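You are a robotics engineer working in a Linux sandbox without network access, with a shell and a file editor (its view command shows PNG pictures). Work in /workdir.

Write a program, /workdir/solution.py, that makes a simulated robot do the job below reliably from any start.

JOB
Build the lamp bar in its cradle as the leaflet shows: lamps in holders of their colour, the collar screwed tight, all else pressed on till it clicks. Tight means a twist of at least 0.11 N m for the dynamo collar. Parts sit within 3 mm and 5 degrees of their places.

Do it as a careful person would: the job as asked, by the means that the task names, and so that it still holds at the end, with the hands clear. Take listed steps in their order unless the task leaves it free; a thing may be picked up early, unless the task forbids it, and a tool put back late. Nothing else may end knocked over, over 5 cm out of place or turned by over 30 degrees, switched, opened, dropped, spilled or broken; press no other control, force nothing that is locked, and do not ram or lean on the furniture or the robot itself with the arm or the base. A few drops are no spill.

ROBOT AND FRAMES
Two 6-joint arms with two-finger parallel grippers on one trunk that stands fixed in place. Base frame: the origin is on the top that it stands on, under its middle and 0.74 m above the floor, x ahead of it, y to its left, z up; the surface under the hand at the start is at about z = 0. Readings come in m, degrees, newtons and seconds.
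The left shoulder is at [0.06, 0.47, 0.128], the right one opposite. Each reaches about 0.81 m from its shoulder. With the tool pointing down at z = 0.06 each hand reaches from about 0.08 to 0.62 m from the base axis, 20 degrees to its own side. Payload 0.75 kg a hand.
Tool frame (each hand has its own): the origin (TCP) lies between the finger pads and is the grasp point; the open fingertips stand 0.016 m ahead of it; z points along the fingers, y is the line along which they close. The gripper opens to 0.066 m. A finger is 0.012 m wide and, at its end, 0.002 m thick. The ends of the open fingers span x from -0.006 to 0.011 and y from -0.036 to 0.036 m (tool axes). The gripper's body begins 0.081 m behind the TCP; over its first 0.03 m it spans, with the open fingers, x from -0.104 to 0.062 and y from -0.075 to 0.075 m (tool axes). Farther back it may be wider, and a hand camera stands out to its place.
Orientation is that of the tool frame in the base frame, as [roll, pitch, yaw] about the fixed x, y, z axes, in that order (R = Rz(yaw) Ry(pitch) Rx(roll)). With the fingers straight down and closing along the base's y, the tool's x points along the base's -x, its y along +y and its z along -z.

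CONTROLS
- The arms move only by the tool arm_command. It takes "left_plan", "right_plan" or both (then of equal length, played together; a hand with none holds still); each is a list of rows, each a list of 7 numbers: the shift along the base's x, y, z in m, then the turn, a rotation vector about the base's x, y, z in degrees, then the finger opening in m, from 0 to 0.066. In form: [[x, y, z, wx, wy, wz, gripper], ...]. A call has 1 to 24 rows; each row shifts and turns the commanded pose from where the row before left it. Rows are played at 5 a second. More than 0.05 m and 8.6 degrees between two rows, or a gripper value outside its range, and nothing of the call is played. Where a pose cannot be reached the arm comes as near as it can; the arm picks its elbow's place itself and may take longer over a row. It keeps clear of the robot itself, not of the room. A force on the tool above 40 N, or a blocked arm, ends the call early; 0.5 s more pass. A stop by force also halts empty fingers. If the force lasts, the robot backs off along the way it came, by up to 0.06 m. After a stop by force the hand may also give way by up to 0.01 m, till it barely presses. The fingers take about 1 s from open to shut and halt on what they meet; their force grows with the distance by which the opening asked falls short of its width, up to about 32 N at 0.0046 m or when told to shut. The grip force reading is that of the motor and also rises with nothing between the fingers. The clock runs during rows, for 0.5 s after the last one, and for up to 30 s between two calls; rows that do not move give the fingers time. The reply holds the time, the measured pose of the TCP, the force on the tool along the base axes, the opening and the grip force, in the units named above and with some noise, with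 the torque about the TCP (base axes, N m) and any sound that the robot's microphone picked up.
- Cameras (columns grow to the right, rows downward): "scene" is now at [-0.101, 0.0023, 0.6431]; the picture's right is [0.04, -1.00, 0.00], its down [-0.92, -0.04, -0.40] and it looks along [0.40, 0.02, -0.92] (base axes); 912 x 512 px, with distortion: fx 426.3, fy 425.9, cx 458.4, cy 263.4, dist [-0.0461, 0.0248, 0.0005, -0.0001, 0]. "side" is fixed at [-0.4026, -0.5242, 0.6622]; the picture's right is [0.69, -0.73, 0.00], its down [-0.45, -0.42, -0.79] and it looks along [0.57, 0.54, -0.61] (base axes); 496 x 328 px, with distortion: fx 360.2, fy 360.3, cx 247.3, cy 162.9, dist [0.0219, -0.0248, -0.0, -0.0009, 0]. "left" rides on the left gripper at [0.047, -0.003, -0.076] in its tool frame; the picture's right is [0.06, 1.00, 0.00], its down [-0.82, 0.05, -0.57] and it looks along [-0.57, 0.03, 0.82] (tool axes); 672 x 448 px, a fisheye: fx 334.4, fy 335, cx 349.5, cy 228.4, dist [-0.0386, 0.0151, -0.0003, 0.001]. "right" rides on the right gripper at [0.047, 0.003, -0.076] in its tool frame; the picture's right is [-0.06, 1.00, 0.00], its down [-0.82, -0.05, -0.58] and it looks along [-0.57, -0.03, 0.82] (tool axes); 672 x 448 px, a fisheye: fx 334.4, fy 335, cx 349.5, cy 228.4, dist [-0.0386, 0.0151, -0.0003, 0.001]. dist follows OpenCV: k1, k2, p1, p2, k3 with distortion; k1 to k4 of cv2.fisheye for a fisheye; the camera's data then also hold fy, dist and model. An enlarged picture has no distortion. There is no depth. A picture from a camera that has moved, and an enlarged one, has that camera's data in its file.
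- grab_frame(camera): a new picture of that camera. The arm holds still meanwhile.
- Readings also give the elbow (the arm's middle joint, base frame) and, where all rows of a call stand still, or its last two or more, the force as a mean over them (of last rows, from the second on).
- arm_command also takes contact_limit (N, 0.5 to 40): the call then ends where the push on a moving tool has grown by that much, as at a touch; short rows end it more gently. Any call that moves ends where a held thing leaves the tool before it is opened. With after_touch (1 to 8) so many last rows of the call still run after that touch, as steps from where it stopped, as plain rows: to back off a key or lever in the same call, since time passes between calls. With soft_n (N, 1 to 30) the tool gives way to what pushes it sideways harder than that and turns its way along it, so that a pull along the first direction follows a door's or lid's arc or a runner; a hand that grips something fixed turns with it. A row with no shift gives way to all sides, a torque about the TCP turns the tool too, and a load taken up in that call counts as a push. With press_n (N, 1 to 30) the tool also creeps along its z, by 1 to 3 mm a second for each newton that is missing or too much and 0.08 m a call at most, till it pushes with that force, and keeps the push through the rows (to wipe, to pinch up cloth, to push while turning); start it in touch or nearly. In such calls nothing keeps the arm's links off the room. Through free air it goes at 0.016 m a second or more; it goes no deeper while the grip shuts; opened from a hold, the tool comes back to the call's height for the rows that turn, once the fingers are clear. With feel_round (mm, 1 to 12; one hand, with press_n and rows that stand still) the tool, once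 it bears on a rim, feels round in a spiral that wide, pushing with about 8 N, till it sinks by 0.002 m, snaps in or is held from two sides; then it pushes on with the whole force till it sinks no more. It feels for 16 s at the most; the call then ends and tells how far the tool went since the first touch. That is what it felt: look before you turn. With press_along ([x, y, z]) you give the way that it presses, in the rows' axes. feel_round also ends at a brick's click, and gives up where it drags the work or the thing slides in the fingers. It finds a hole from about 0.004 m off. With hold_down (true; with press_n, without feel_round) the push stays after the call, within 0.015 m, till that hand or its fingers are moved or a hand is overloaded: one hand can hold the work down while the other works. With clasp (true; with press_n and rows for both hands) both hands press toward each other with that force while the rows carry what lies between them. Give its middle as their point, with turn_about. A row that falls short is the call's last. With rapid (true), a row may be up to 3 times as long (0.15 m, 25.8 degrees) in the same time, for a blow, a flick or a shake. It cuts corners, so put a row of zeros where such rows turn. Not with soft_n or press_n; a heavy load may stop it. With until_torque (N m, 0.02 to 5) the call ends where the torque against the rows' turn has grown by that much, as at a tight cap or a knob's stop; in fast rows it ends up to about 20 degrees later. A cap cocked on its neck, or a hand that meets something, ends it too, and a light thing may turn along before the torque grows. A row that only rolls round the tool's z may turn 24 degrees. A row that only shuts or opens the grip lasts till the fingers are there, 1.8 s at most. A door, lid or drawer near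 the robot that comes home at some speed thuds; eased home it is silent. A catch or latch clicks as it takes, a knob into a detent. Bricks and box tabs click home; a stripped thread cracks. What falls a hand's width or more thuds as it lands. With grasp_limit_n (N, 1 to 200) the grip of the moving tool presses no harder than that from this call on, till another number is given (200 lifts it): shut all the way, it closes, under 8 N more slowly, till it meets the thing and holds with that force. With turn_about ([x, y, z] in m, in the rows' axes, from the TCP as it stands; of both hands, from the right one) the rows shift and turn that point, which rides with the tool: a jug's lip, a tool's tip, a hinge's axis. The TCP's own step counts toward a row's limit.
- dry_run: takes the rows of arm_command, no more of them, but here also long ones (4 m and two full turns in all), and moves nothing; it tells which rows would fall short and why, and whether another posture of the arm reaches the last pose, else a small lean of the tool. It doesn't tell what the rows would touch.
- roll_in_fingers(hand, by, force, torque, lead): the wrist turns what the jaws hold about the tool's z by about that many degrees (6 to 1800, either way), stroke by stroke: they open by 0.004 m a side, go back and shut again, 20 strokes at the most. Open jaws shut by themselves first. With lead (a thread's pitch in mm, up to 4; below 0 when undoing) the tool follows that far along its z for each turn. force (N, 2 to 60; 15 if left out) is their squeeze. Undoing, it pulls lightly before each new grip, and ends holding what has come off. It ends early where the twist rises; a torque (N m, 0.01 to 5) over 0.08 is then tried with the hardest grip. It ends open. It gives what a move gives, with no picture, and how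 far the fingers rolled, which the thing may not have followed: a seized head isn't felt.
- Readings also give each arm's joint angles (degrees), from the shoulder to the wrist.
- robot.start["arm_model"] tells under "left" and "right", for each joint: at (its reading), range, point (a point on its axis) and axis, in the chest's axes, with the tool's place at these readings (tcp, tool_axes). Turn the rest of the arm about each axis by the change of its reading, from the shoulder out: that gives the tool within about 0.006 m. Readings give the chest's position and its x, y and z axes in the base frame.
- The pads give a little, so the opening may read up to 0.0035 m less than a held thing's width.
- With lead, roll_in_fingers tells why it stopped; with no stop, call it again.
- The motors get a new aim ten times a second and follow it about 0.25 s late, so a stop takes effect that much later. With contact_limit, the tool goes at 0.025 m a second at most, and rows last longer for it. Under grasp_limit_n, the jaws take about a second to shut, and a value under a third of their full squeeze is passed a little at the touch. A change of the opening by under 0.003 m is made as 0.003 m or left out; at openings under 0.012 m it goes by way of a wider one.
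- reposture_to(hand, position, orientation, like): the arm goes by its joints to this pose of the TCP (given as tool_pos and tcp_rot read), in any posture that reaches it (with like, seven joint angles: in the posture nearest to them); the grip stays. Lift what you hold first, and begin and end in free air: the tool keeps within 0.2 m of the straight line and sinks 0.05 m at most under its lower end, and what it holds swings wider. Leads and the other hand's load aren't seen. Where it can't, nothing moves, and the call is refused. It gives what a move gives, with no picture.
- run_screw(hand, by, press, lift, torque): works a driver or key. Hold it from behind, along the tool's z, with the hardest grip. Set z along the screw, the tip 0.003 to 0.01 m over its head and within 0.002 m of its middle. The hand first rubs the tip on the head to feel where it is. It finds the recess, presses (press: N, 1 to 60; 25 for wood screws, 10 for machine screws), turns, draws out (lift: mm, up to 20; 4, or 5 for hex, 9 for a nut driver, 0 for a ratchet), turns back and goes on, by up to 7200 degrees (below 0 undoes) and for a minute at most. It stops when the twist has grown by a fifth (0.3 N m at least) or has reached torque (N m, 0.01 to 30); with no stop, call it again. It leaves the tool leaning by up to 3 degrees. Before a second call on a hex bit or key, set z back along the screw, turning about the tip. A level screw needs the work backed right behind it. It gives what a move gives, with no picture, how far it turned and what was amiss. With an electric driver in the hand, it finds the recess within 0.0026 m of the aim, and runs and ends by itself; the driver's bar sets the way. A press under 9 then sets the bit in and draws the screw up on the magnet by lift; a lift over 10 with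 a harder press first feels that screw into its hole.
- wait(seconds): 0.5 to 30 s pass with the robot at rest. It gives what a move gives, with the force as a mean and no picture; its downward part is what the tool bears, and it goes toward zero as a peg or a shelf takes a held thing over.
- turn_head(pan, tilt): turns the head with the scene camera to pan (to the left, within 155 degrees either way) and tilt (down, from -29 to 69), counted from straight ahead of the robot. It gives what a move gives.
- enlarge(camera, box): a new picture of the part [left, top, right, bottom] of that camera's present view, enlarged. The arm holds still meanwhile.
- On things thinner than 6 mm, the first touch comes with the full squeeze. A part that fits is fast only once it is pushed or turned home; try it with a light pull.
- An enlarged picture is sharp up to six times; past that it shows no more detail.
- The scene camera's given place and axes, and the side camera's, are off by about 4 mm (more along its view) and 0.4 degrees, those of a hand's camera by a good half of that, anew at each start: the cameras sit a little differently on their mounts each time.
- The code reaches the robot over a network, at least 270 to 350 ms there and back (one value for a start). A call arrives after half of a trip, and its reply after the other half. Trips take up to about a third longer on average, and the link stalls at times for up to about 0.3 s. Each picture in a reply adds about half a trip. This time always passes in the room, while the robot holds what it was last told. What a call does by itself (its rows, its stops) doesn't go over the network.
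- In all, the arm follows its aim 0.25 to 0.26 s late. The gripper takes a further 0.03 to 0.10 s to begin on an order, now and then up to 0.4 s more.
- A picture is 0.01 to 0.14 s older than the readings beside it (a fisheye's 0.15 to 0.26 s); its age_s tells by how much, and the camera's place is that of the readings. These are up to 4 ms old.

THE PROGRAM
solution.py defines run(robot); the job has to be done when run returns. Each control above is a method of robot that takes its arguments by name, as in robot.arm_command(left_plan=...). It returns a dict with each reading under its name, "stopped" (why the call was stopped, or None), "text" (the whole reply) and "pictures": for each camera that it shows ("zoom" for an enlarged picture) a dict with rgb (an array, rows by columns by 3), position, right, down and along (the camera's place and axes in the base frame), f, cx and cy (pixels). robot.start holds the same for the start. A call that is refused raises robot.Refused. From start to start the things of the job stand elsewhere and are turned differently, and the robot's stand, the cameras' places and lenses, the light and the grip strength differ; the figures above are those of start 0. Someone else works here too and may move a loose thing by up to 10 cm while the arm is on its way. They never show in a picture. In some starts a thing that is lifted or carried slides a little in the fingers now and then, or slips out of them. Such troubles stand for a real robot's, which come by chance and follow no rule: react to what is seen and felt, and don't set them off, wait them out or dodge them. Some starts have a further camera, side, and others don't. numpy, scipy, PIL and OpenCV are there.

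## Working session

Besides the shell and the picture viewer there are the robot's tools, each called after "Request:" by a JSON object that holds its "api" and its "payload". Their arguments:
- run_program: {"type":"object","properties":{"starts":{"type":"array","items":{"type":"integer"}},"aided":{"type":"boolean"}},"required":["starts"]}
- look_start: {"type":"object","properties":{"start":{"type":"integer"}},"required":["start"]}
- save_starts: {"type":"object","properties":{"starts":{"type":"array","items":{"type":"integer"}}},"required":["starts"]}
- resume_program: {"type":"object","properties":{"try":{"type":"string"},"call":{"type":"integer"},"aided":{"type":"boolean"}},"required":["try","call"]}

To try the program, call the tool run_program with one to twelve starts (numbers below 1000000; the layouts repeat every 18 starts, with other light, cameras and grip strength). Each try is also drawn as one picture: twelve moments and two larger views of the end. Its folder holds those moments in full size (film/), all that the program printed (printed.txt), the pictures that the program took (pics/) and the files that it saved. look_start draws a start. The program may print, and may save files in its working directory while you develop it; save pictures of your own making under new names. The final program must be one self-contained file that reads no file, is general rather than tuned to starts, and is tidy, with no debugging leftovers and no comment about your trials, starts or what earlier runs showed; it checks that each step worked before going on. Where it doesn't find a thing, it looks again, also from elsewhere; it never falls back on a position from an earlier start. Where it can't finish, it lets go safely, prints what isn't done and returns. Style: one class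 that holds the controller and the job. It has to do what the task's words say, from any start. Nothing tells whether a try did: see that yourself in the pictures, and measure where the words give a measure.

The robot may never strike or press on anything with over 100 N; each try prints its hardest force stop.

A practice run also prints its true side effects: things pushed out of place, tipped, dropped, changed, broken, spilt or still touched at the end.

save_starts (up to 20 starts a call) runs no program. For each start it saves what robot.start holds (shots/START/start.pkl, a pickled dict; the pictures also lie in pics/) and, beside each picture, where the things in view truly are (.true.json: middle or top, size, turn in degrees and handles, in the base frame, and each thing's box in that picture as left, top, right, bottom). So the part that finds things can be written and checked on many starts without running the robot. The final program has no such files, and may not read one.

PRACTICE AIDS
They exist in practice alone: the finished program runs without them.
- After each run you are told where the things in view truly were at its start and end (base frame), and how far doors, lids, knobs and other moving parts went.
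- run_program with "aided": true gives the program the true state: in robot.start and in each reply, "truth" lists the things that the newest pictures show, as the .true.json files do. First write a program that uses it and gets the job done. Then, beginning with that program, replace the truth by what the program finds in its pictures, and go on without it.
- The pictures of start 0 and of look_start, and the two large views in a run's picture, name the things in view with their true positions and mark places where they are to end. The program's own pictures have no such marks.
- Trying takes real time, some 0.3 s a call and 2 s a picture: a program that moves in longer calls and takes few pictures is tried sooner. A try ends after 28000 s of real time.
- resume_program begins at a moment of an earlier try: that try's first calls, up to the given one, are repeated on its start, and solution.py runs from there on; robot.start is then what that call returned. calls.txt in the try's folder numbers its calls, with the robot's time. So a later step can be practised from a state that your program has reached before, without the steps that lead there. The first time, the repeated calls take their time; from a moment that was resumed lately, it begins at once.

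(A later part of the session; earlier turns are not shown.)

View /tmp/w/mon.png

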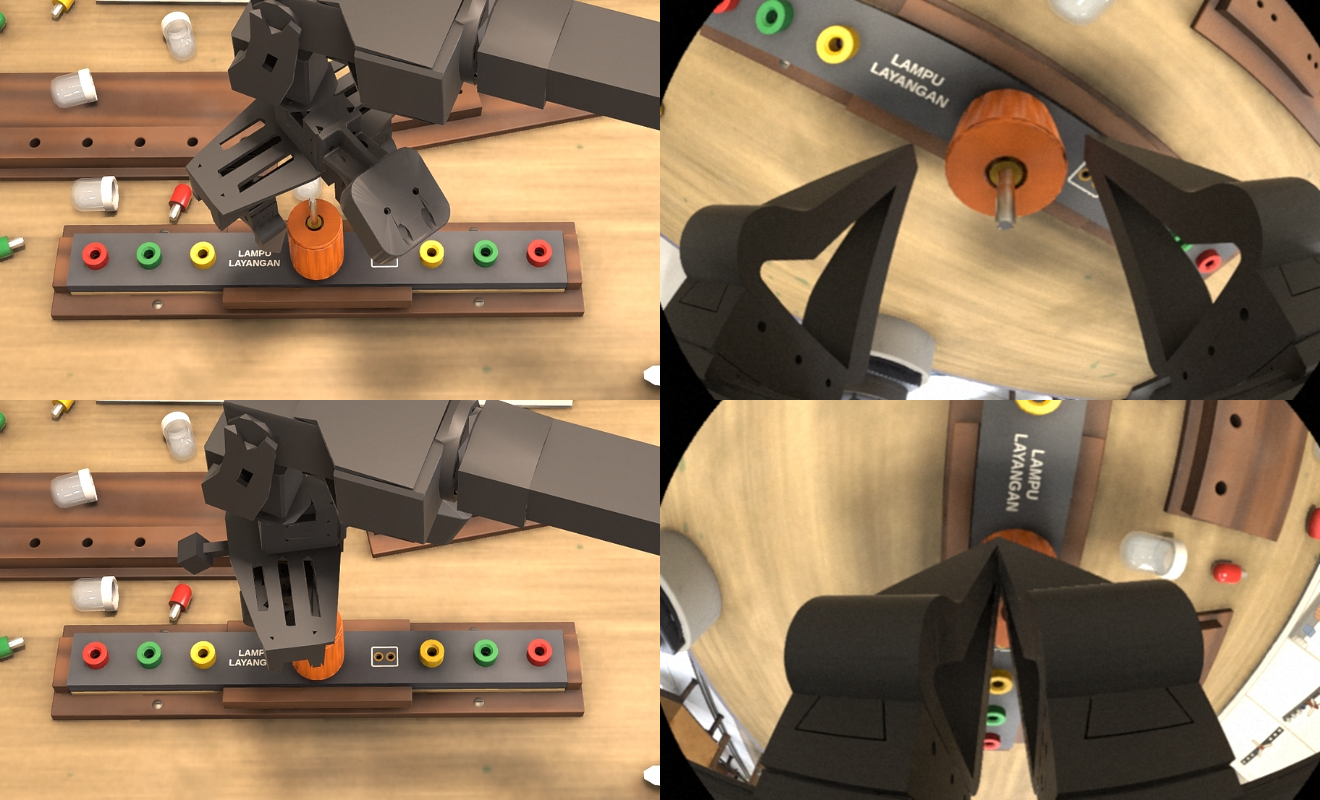

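View /tmp/w/m187.png

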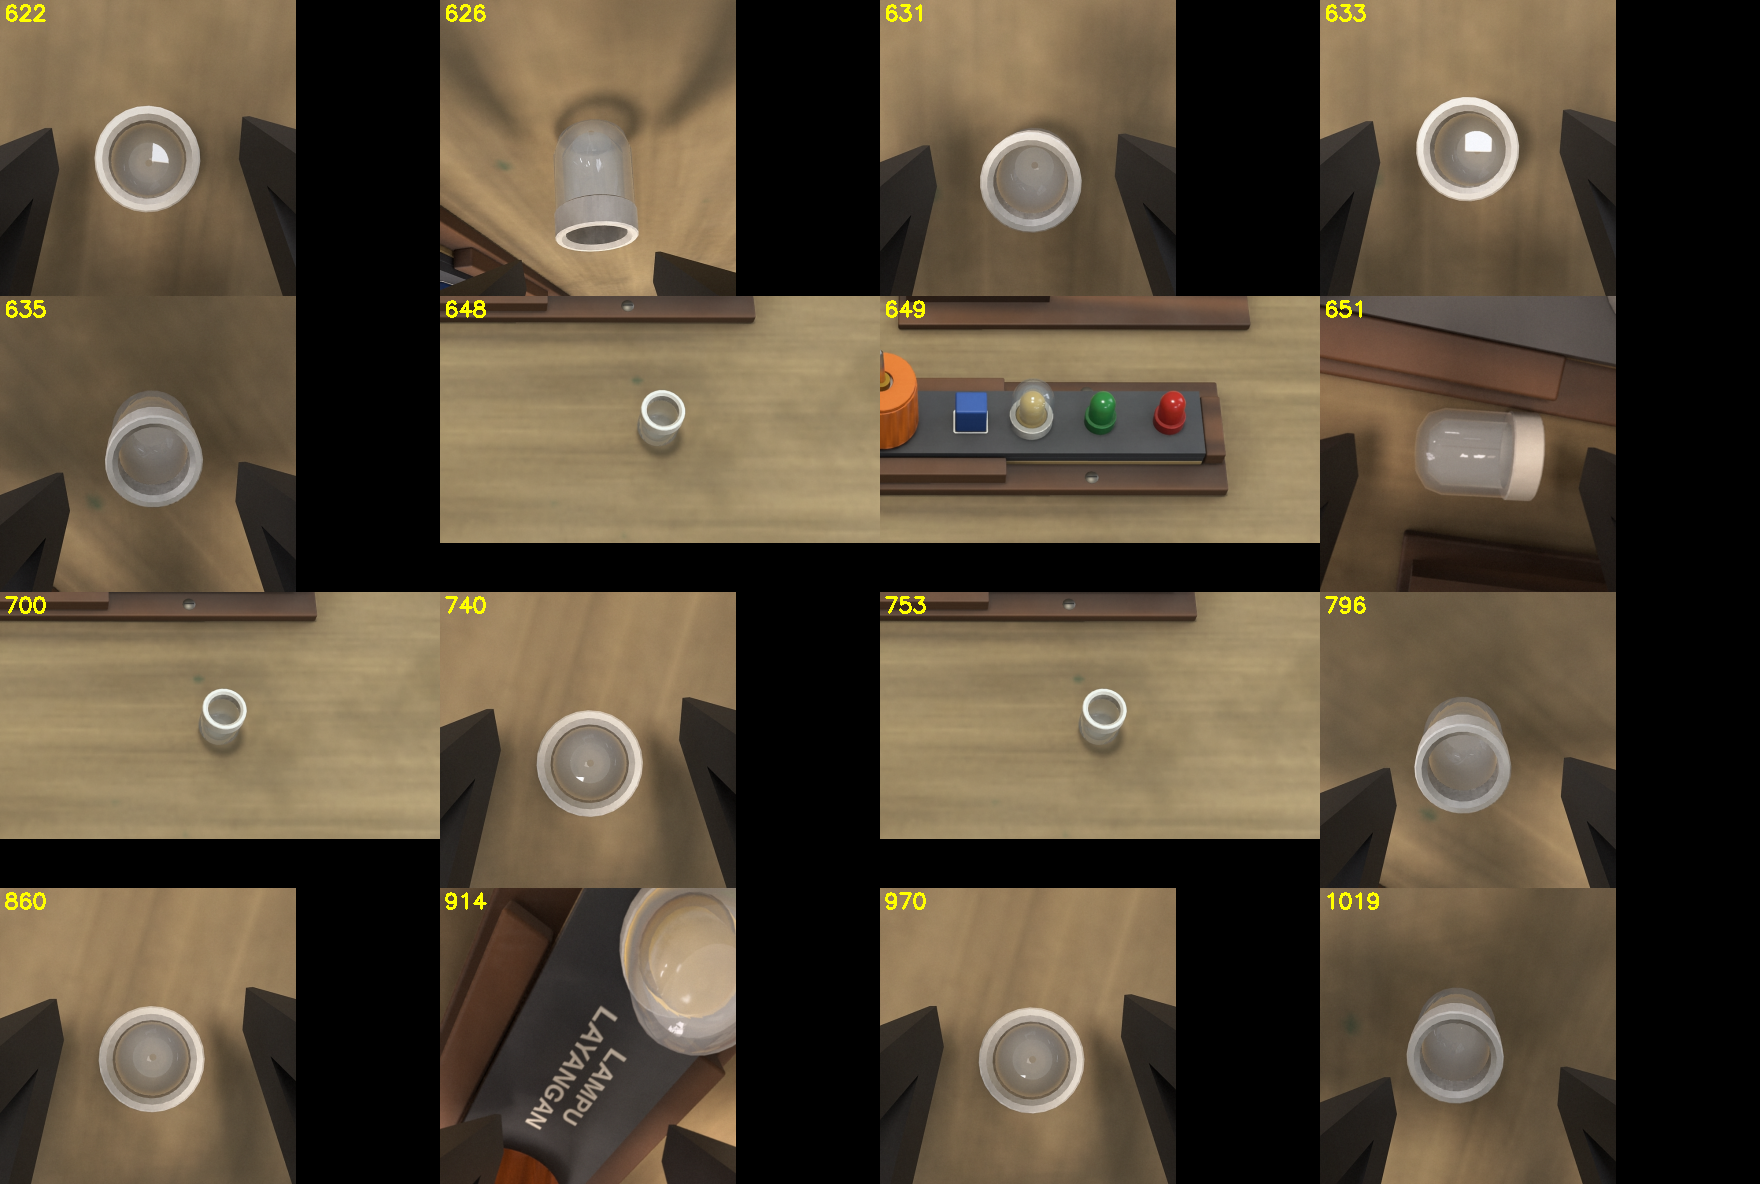

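```bash
cd /workdir/dev; wc -l p*.py ../solution.py; cat p7_job.py
```

```text
   229 p1_geo.py
   213 p2_shapes.py
   316 p3_vision.py
   292 p4_control.py
   413 p5_seeing.py
   218 p6_plan.py
   514 p7_job.py
    11 plot.py
     9 pop.py
    10 probe.py
    10 probe2.py
    45 prof.py
  2169 ../solution.py
  4449 total
    # ------------------------------------------------------------ handling a part

    def held_pose(self):
        return self.tool(self.held.hand) @ self.held.in_hand

    def relax(self, hand):
        """Puts the motors' aim where the arm stands, so that it presses on nothing."""
        joints = self.joints(hand)
        self.drive(hand, [joints - joint_give(joints)[0]], pace=0.4)
        self.strain[hand] = 0

    def rise(self, hand, height=HOVER):
        """Lifts the hand by a height, or as far as its upper arm has room for."""
        tools = above(self.tool(hand), np.linspace(height, 0, 12, endpoint=False)[:, None])
        room = self.back_room(hand, self.postures(hand, tools)[:, 0])
        self.line(hand, tools[np.minimum(room, 0).argmax()])

    def lower(self, hand, goal, heights, point=np.zeros(3), tolerance=0.9 * MM):
        """Comes down toward a pose, pausing at heights above it till a point of the tool is over its place.

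        Tells whether the way was free.
        """
        for height in heights:
            for attempt in range(5):
                stage, push = above(goal, height + 1.5 * MM * (attempt == 0)), self.reply[hand + "_force"][2]
                stopped = self.line(hand, stage, pace=0.4)
                miss = self.miss(hand, stage, point)
                self.trace("lower", height / MM, miss / MM, self.reply[hand + "_force"])
                if stopped or (miss[2] < -2 * MM and self.reply[hand + "_force"][2] > max(push, 2) + 3):
                    return False
                if norm(miss[:2]) < tolerance * (1 + 0.2 * attempt) and miss[2] > -4 * MM:
                    break
        return True

    def sight(self, hand, part, in_seat):
        """Where the hand's camera sees a part that is expected below it."""
        thing = PARTS[part.kind]
        spot = middle_of(thing, part.pose)
        view = self.look(hand, spot, 3 * thing.radius + 0.01)
        for other, pose in self.surroundings(without=part):
            hide(view.free, view, other, pose, within=norm(spot - view.pose[:3, 3]) - thing.radius)
        pose, merit = self.refit(view, part.kind, part.pose, 3 * MM, 1500)
        for propped, enough, gain in (False, 1.5, 0.05), (True, 1.3 * self.may_lean(thing, pose), 0.15):
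            if merit < enough and not in_seat:
                other = self.match(view, middle_of(thing, pose), part.kind, propped)[0]
                other, other_merit = self.refit(view, part.kind, other, 2 * MM, 600)
                if other_merit > merit + gain:
                    pose, merit = other, other_merit
        self.trace("sight", view, part.kind, pose, part.pose, merit)
        if merit < (0.6 if in_seat else 1.0):
            self.loose.remove(part)
            raise Trouble(f"the {part.kind} is not where it was")
        return pose

    def take(self, part, pick, in_seat):
        """Takes hold of a part; or, if it lies otherwise than the pick supposes, only notes how it lies."""
        hand, kind, width = pick.hand, part.kind, self.pinch_width(part.kind, pick.grasp)
        for other in SIDE.keys() - {hand}:
            self.park(other)
        self.opening[hand] = pick.opening
        self.travel(hand, self.posture(hand, above(part.pose @ pick.grasp, HOVER), pick.posture))
        before, part.pose = part.pose, self.sight(hand, part, in_seat)
        goal = (part.pose if kind in ("blinker", "propeller") else aligned(before, part.pose)) @ pick.grasp
        shift = middle_of(PARTS[kind], part.pose) - middle_of(PARTS[kind], before)
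        if norm(shift) > 8 * MM or norm(difference(before @ pick.grasp, goal)[3:]) > 8 * DEG:
            return False
        heights = [0.012, 0.005] if kind == "propeller" else [0.012]
        if not self.lower(hand, goal, heights, tolerance=min(1.5 * MM, (pick.opening - width) / 5)):
            raise Trouble(f"something is in the way of the {kind}")
        self.line(hand, goal, pace=0.25)
        if norm(self.miss(hand, goal)[:2]) > 2.2 * MM > abs(self.miss(hand, goal)[2]):
            self.line(hand, goal, pace=0.25)
        self.trace("down", self.miss(hand, goal) / MM, self.reply[hand + "_force"])
        self.relax(hand)
        if norm(self.miss(hand, goal)) > 9 * MM:
            raise Trouble(f"the hand does not get down to the {kind}")
        shut, tool = self.grip(hand, 0), self.tool(hand)
        self.trace("shut", shut / MM, self.miss(hand, goal) / MM)
        if abs(shut + 1.2 * MM - width) > 2.5 * MM:
            self.grip(hand, pick.opening)
            raise Trouble(f"the {kind} is not between the fingers as it should be")
        slip = frame((inverse(goal) @ tool)[:3, 3] * [1, 0, 1])
        self.loose.remove(part)
        self.held = SimpleNamespace(hand=hand, kind=kind, in_hand=inverse(goal @ slip) @ part.pose, width=shut,
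                                    origin=(part.pose, pick.posture))
        return True

    def check_grip(self):
        held = self.held
        if self.reply[held.hand + "_gripper_width"] < held.width / 2:
            self.loosen()
            self.held = None
            raise Trouble(f"the {held.kind} slipped out of the fingers")

    def show_pins(self):
        """Turns the held part's pins toward the head's camera and measures how they are turned about its axis."""
        held, eye = self.held, self.camera_now("scene").pose[:3, 3]
        spot = self.seat(0, 200)[:3, 3] + [0.02, -0.12 * SIDE[held.hand], 0]
        poses = (frame(spot) @ turned(EZ, bearing(spot - eye)) @ turned(EY, np.arccos(unit(spot - eye)[2]))
                 @ np.array([frame(turn=35 * DEG * way) @ turned(EZ, roll * DEG)
                             for way in circle(8) for roll in range(0, 360, 30)]))
        postures = self.postures(held.hand, poses @ inverse(held.in_hand)).reshape(-1, 6)
        postures = postures[joint_room(postures) > 5 * DEG]
        postures = postures[self.clearance(held.hand, postures, 0.03, self.surroundings()) > 0.02]
        for posture in sorted(postures, key=lambda joints: norm(joints - self.joints(held.hand)))[:15:5]:
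            self.travel(held.hand, posture)
            self.check_grip()
            pose = self.held_pose()
            view = self.look("scene", pose[:3, 3], 0.06)
            roll, match = pin_roll(view, pose)
            self.trace("pins", view, held.kind, pose @ turned(EZ, roll), pose, roll / DEG, match)
            if match > 0.6:
                held.in_hand = held.in_hand @ turned(EZ, roll)
                return
        raise Trouble("the pins are not to be seen")

    def loosen(self):
        """Stops pressing and opens the fingers a little."""
        self.relax(self.held.hand)
        self.grip(self.held.hand, self.held.width + 0.008)

    def let_go(self):
        """Lifts the hand off the held part."""
        hand = self.held.hand
        if not self.opening[hand]:
            self.loosen()
        self.held = None
        self.rise(hand)

    def put_down(self, rest, posture):
        """Lays the held part down to rest, turned about its axis as the posture has it; gives its pose there."""
        hand, in_hand = self.held.hand, self.held.in_hand
        rest = aligned(self.true_pose(hand, posture) @ in_hand, rest)
        tool = rest @ inverse(in_hand)
        self.travel(hand, self.posture(hand, above(tool, HOVER), posture))
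        self.check_grip()
        self.lower(hand, tool, [0.006], tolerance=3 * MM)
        self.push(rest, [1])
        left = shifted(rest, (self.held_pose() - rest)[:3, 3] * [1, 1, 0])
        self.let_go()
        return left

    # ------------------------------------------------------------ fitting a part

    def locate_seat(self, view, seat, spread):
        """How far off a view shows a seat, going by the board and all that stands on it nearby."""
        bar, view = self.furniture["bar"], self.without_held(view)
        thing = self.built_up([part for part in self.fitted if norm(part.pose[:2, 3] - seat[:2, 3]) < 0.1])

        def sightings(steps):
            return [(view, inverse(view.pose) @ moved(seat, steps) @ inverse(seat) @ bar, thing)]

        steps, _, share = fit_edges(sightings, np.multiply(spread, [MM] * 3 + [DEG] * 3), (8, 6, 4, 3, 2, 2))
        self.trace("seat", view, thing, moved(seat, steps) @ inverse(seat) @ bar, seat, steps / ([MM] * 3 + [DEG] * 3), share)
        return steps[:3] * (share > 0.2)

    def measure_hold(self, seat):
        """Measures, with the hand's camera and the head's, how the held part sits in the fingers.

        Gives the shift from where the arm's readings put the seat to where it is seen.
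        """
        held, thing = self.held, PARTS[self.held.kind]
        tool, pose, width = self.tool(held.hand), self.held_pose(), np.clip(2.5 * thing.radius, 0.07, 0.12)
        close, far = [self.look(camera, middle_of(thing, pose), width, held=True) for camera in (held.hand, "scene")]
        offset = self.locate_seat(self.look(held.hand), seat, [1.2, 1.2, 1.2, 0.5, 0.5, 0.5])
        far.pose = shifted(far.pose, offset - self.locate_seat(far, seat, [0.8, 0.6, 0.2, 0.02, 0.02, 0.2]))
        far.slack = MM * tool[:3, 1]
        found = locate_held([close, far], held.kind, pose, tool)
        held.in_hand = inverse(tool) @ found
        aside = lay_on_edges([far], thing, found, doubts([1.7 * far.slack]), (5, 4, 3, 2))[0]
        self.trace("hold", close, held.kind, found, pose, (aside - found)[:3, 3] / MM)
        self.trace("hold2", far, held.kind, aside, pose, offset)
        return offset - (aside - found)[:3, 3]

    def bring(self, seat):
        """Holds the part over its seat; gives the pose that it is to have there, by this arm's readings."""
        held = self.held
        for _ in range(3):
            before = held.in_hand
            costs, places, postures = self.fits(held.kind, held.hand, inverse(before), seat, self.surroundings(), -MM)
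            best = np.argmin(costs + 0.1 * norm(postures - self.joints(held.hand)))
            self.trace("bring", costs[best], postures[best] / DEG)
            if not np.isfinite(costs[best]):
                break
            hover = above(places[best] @ inverse(before), (STAGES[held.kind][0] + 11) * MM)
            self.travel(held.hand, self.posture(held.hand, hover, postures[best]))
            self.check_grip()
            offset = self.measure_hold(seat)
            change = difference(before, held.in_hand)
            if norm(change[:3]) < 5 * MM and norm(change[3:]) < 6 * DEG:
                return shifted(places[best], offset)
        raise Trouble(f"the {held.kind} cannot be fitted as it is held")

    def bear(self, goal, force):
        """Aims the held part at a pose and pushes it straight down with a force."""
        hand, in_hand = self.held.hand, self.held.in_hand
        strain = joint_loads(hand, self.joints(hand), in_hand[:3, 3], -force * EZ) / STIFFNESS
        self.line(hand, goal @ inverse(in_hand), pace=0.15, strain=strain)
        self.trace("bear", force, self.held_pose()[2, 3] / MM, difference(goal, self.held_pose()) / ([MM] * 3 + [DEG] * 3),
                   self.reply[hand + "_force"], self.reply[hand + "_gripper_width"] / MM, self.clicks[self.station])
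        self.check_grip()

    def height_over(self, place):
        return self.held_pose()[2, 3] - place[2, 3]

    def clicked(self):
        """Whether the part at hand has snapped in, and so has anything beneath it that came undone."""
        return self.clicks[self.station] > 0

    def push(self, place, forces):
        """Pushes the held part toward its place with each force till it sinks no more, or till it clicks."""
        for force in forces:
            for _ in range(12):
                height = self.height_over(place)
                if self.clicked() or height < -5 * MM:
                    return
                self.bear(shifted(place, max(height - 4 * MM, -2 * MM) * EZ), force)
                if self.height_over(place) > height - 2 * MM:
                    break

    def enter(self, place):
        """Lowers the held part, pushing harder only while it sinks; tells whether it has found its way in."""
        held = self.held
        self.lower(held.hand, place @ inverse(held.in_hand), np.array(STAGES[held.kind]) * MM, held.in_hand[:3, 3])
        for force in 1, 4, 8:
            height = self.height_over(place)
            self.push(place, [force])
            if self.clicked() or self.height_over(place) < CATCH[held.kind] * MM:
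                return True
            if self.height_over(place) > height - 0.3 * MM:
                break
        self.relax(held.hand)
        return self.height_over(place) < CATCH[held.kind] * MM

    def regrip(self, place):
        """Shuts the fingers on a part in its seat again; higher up, if they had slid down it."""
        hand = self.held.hand
        if self.height_over(place) < 2 * MM:
            self.rise(hand, 3.5 * MM - self.height_over(place))
        self.grip(hand, 0)
        self.trace("ease", self.reply[hand + "_gripper_width"] / MM, self.height_over(place) / MM)
        self.check_grip()

    def rock(self, place):
        """Rocks the held part each way under a hard push, going on in a way as long as that lets it sink."""
        closing = self.tool(self.held.hand)[:3, 1]
        for axis, sign in product([closing, np.cross(EZ, closing), EZ], (1, -1)):
            for _ in range(3):
                height, rocked = self.height_over(place), moved(place, np.append(np.zeros(3), sign * 3 * DEG * axis))
                self.push(rocked, [27])
                if self.height_over(place) > height - 0.4 * MM:
                    break
                place = rocked

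    def press_home(self, place):
        """Pushes ever harder, and late also rocks the part; tells whether it has clicked and stays so, let go.

        Between pushes the part is gripped afresh, so that it can straighten.
        """
        limits = [32, 32, 32] if self.held.kind == "propeller" else [17, 23, 32, 32]
        for attempt, limit in enumerate(limits):
            self.push(place, [force for force in (7, 12, 17, 23, 29, 32) if force <= limit])
            if attempt == len(limits) - 2:
                self.rock(place)
            self.loosen()
            if self.clicked():
                return True
            self.regrip(place)
            place = shifted(self.held_pose(), -self.height_over(place) * EZ)
        return False

    def withdraw(self, place):
        """Draws the held part back in small steps; stops, and tells so with False, if the board comes along."""
        hand, thing = self.held.hand, self.built_up(self.fitted)
        points = carry(self.furniture["bar"], np.vstack([solid.rims[:, :3] for solid in thing.solids]))
        points = points[norm(points - place[:3, 3]) < 0.11]
        view, lifted = self.without_held(self.look(hand)), 0
        for _ in range(20):
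            start = self.held_pose()
            if self.height_over(place) > (STAGES[self.held.kind][0] + 3) * MM:
                break
            self.rise(hand, 4.5 * MM)
            before, view, step = view, self.without_held(self.look(hand)), (self.held_pose() - start)[:3, 3]
            lifted += max(followed(before, view, points, step) - 0.1, 0) * step[2]
            self.trace("withdraw", self.height_over(place) / MM, step / MM, lifted / MM)
            if lifted > 2.2 * MM:
                return False
        return True

    def settle(self, place, entered):
        """Presses a part that has entered its seat home, or else takes it out again; tells whether it stays.

        A part that holds fast under the pull is pressed once more and left.
        """
        if entered and (self.held.kind == "collar" or self.press_home(place)):
            return True
        place = shifted(place, (self.held_pose() - place)[:3, 3] * [1, 1, 0])
        for _ in range(2):
            if self.withdraw(place):
                return False
            if self.press_home(place):
                return True
        print(f"{self.held.kind}: it holds fast, but no click was heard")
        return True

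    def fit(self, seat):
        """Sets the held part into its seat till it clicks, or the collar onto its thread."""
        held = self.held
        if held.kind == "dynamo":
            self.show_pins()
        for along, across in SEARCH:
            place = self.bring(seat)
            sight = unit((place[:3, 3] - self.camera_now(held.hand).pose[:3, 3]) * [1, 1, 0])
            trial = shifted(place, (along * sight + across * np.cross(EZ, sight)) * MM)
            self.trace("try", along, across, sight)
            if self.settle(trial, self.enter(trial)):
                self.trace("seated", difference(place, self.held_pose()) / ([MM] * 3 + [DEG] * 3), self.clicks[self.station])
                return
            self.rise(held.hand, 0.008)
            self.check_grip()
            if not self.board_is_level():
                raise Trouble("the board has come up in its cradle")
        raise Trouble(f"the {held.kind} does not go into its seat")

    def roll_collar(self, hand, seat, by):
        """Takes the collar afresh from above and rolls it; tells how many degrees, and whether it got tight."""
        over = self.posture(hand, leaning(seat[:3, 3] + 0.075 * EZ, 0, 0, 0), self.PARKED)
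        self.opening[hand] = 0.056
        self.travel(hand, np.append(over[:5], -SIDE[hand] * np.sign(by) * 150 * DEG))
        goal = leaning(seat[:3, 3] + 0.046 * EZ, bearing(self.tool(hand)[:3, 0]), 0, 0)
        self.lower(hand, goal, [0.016, 0], tolerance=1.5 * MM)
        self.relax(hand)
        reply = self.call("roll_in_fingers", hand=hand, by=by, force=15, torque=COLLAR_TORQUE,
                          lead=COLLAR_PITCH * int(np.sign(by)))
        self.trace("rolled", reply["fingers rolled"], reply["stopped"], self.tool(hand)[:3, 3] / MM, self.clicks[self.station])
        self.aim[hand] = self.joints(hand) - joint_give(self.joints(hand))[0]
        self.opening[hand], tool = FULLY_OPEN, self.tool(hand)
        self.line(hand, shifted(tool, seat[:3, 3] + 0.075 * EZ - tool[:3, 3]))
        return reply["fingers rolled"], "twist" in str(reply["stopped"])

    def screw_tight(self, hand, seat):
        """Screws the collar down till it holds the torque at once; if that comes too soon, it is backed off."""
        total = 0
        for _ in range(14):
            rolled, tight = self.roll_collar(hand, seat, 1440)
            total += rolled
            if tight and rolled < 30:
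                self.park(hand)
                if total > 0.75 * COLLAR_THREAD or self.look_in_seat("collar", seat)[0][2, 3] < seat[2, 3] + 3 * MM:
                    return
                total = max(total + self.roll_collar(hand, seat, -400)[0], 0)
        raise Trouble("the collar does not get tight")

    # ------------------------------------------------------------ the job

    def set_aside(self):
        """Puts the held part down on a free spot, as nearly at rest as its hold allows."""
        held, things = self.held, self.surroundings()
        pick = SimpleNamespace(cost=0, hand=held.hand, grasp=inverse(held.in_hand))
        spots = self.free_spots(held.hand, things)
        for tilt in np.array([0] * (held.kind in STANDING) + [90, 65, 115, 40, 20]) * DEG:
            options = self.put_downs(held.kind, pick, spots, tilt, things)
            if options:
                best = min(options, key=lambda option: option.cost + self.restlessness * self.chance.random())
                return self.put_down(best.rest, best.rest_posture)
        tool = leaning(spots[0], bearing(SHOULDER[held.hand] - spots[0]), 0, 0)
        tool = shifted(tool, -carry(tool @ held.in_hand, PARTS[held.kind].hull)[:, 2].min() * EZ)
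        return self.put_down(tool @ held.in_hand, self.posture(held.hand, tool, self.PARKED))

    def recover(self):
        """Gets back to empty hands and parked arms."""
        for hand in SIDE:
            if self.tool(hand)[2, 3] < 0.13:
                with suppress(Trouble):
                    self.relax(hand)
                    self.rise(hand)
        for attempt in range(5):
            with suppress(Trouble):
                if self.held:
                    self.check_grip()
                    kind = self.held.kind
                    left = self.put_down(*self.held.origin) if attempt == 2 else self.set_aside()
                    if kind == "dynamo":  # how its pins are turned is hard to see once it lies
                        self.loose.append(Part(kind, left, shows=0.4))
        for hand in SIDE:
            try:
                self.park(hand)
            except Trouble:
                with suppress(Trouble):
                    self.rise(hand, 0.12)
                self.follow(hand, [self.PARKED])

    def start_over(self, kind, seat, trouble):
        """After a trouble: empties the hands and looks at everything again, also into the seat."""
        print(f"{kind}: {trouble}")
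        self.restlessness += 0.3
        if self.clicked():
            self.leave_fitted(kind, seat)
        self.recover()
        if self.held:
            raise Trouble(f"the {kind} cannot be put down")
        self.map_workplace()
        if not self.board_is_level():
            raise Trouble("the board has come out of its place in the cradle")
        if self.is_fitted(seat):
            self.survey()
        else:
            self.survey_from_seat(kind, seat)

    def is_fitted(self, seat):
        return any(np.allclose(part.pose, seat) for part in self.fitted)

    def leave_fitted(self, kind, seat):
        self.fitted.append(Part(kind, seat))
        if kind != "collar":
            self.clicks[self.station] = 0
        if self.held:
            self.let_go()

    def handle(self, part, pick, seat):
        """Carries out a plan: takes a part, and either fits it or puts it down in a better place."""
        self.trace("==", part.kind, part.pose[:3, 3] / MM, pick.hand, pick.cost, "lean", round(np.arccos(np.clip(-pick.grasp[2, 2], -1, 1)) / DEG),
                   "cam", ["side", "top"][int(pick.grasp[2, 0] > 0)], round((pick.opening - self.pinch_width(part.kind, pick.grasp)) / MM),
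                   "endwise" * int(abs(pick.grasp[2, 1]) > 0.7), pick.rest is not None and pick.rest[:3, 3] / MM)
        part.failures += 1
        if not self.take(part, pick, part.stands_in(seat)):
            part.failures -= 0.7
            return
        place = shifted(self.held_pose(), -self.height_over(seat) * EZ)
        if not (part.stands_in(seat) and self.settle(place, self.height_over(seat) < CATCH[part.kind] * MM)):
            self.rise(pick.hand)
            self.check_grip()
            if pick.rest is not None:
                self.loose.append(Part(part.kind, self.put_down(pick.rest, pick.rest_posture)))
                return
            self.fit(seat)
        self.leave_fitted(part.kind, seat)

    def install(self, kind, seat):
        """Fits a part of a kind in a seat, beginning anew when something goes wrong."""
        self.restlessness = 0
        for _ in range(16):
            if not self.loose_parts(kind):
                self.search(kind)
            try:
                part, pick = self.choose(kind, seat)
                self.handle(part, pick, seat)
            except (Trouble, ValueError) as trouble:
                self.start_over(kind, seat, trouble)
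            if self.is_fitted(seat):
                break
        else:
            raise Trouble(f"the {kind} could not be fitted")
        if kind == "collar":
            self.screw_tight(pick.hand, seat)

    def clear_the_way(self):
        """Moves parts away from the bar that would be hard to take once the earlier ones stand on it."""
        bar, seats = self.furniture["bar"], {kind: self.seat(y, z) for step in STEPS for kind, y, z in step}
        for part in sorted(self.loose, key=lambda part: norm(part.pose[:3, 3] - bar[:3, 3])):
            if part not in self.loose or part.kind == "dynamo" or abs((inverse(bar) @ part.pose)[0, 3]) > 0.12:
                continue
            later = self.fixtures() + [(LEAFLET, self.leaflet)] + self.yet_to_come(part.kind)
            picks = self.picks(part.kind, part.pose, later, to_fit=False)
            overhung = part.kind == "cap" and norm(part.pose[:2, 3] - bar[:2, 3]) < PARTS["propeller"].radius + 0.03
            if overhung or len(picks) < 6 or picks[0].cost > 2.2:
                try:
                    pick = self.plan_move(part.kind, part.pose, seats[part.kind], self.surroundings(without=part))
                    if pick:
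                        self.handle(part, pick, seats[part.kind])
                except Trouble as trouble:
                    self.start_over(part.kind, seats[part.kind], trouble)

    def prepare(self):
        """Gets the arms out of the way, finds everything and calibrates the arms."""
        for hand in SIDE:
            self.follow(hand, [self.PARKED])
        for pan, tilt in (0, 63), (0, 54), (20, 63), (-20, 63):
            if not self.furniture:
                self.call("turn_head", pan=pan, tilt=tilt)
                with suppress(Trouble):
                    self.map_workplace()
        if not self.furniture:
            raise Trouble("the bar is not to be seen")
        self.survey(fallen=False)
        for hand in SIDE:
            self.calibrate_arm(hand)
        self.clear_the_way()

    def build(self):
        todo = [place for step in STEPS for place in step]
        try:
            self.prepare()
            while todo:
                kind, self.station, height = todo[0]
                self.install(kind, self.seat(self.station, height))
                todo.pop(0)
            self.recover()
            if not self.board_is_level():
                raise Trouble("the board does not lie level in its cradle")
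            if min(self.clicks.values()) < 0:
                raise Trouble("a part was heard to come undone")
            print("The lamp bar is built.")
        except Exception as trouble:
            print(f"Not done: {trouble}. Still to fit: {', '.join(kind for kind, _, _ in todo) or 'nothing'}.")
            if self.furniture:
                self.recover()

    def trace(self, *args):
        pass


def run(robot):
    LampBarBuilder(robot).build()
```

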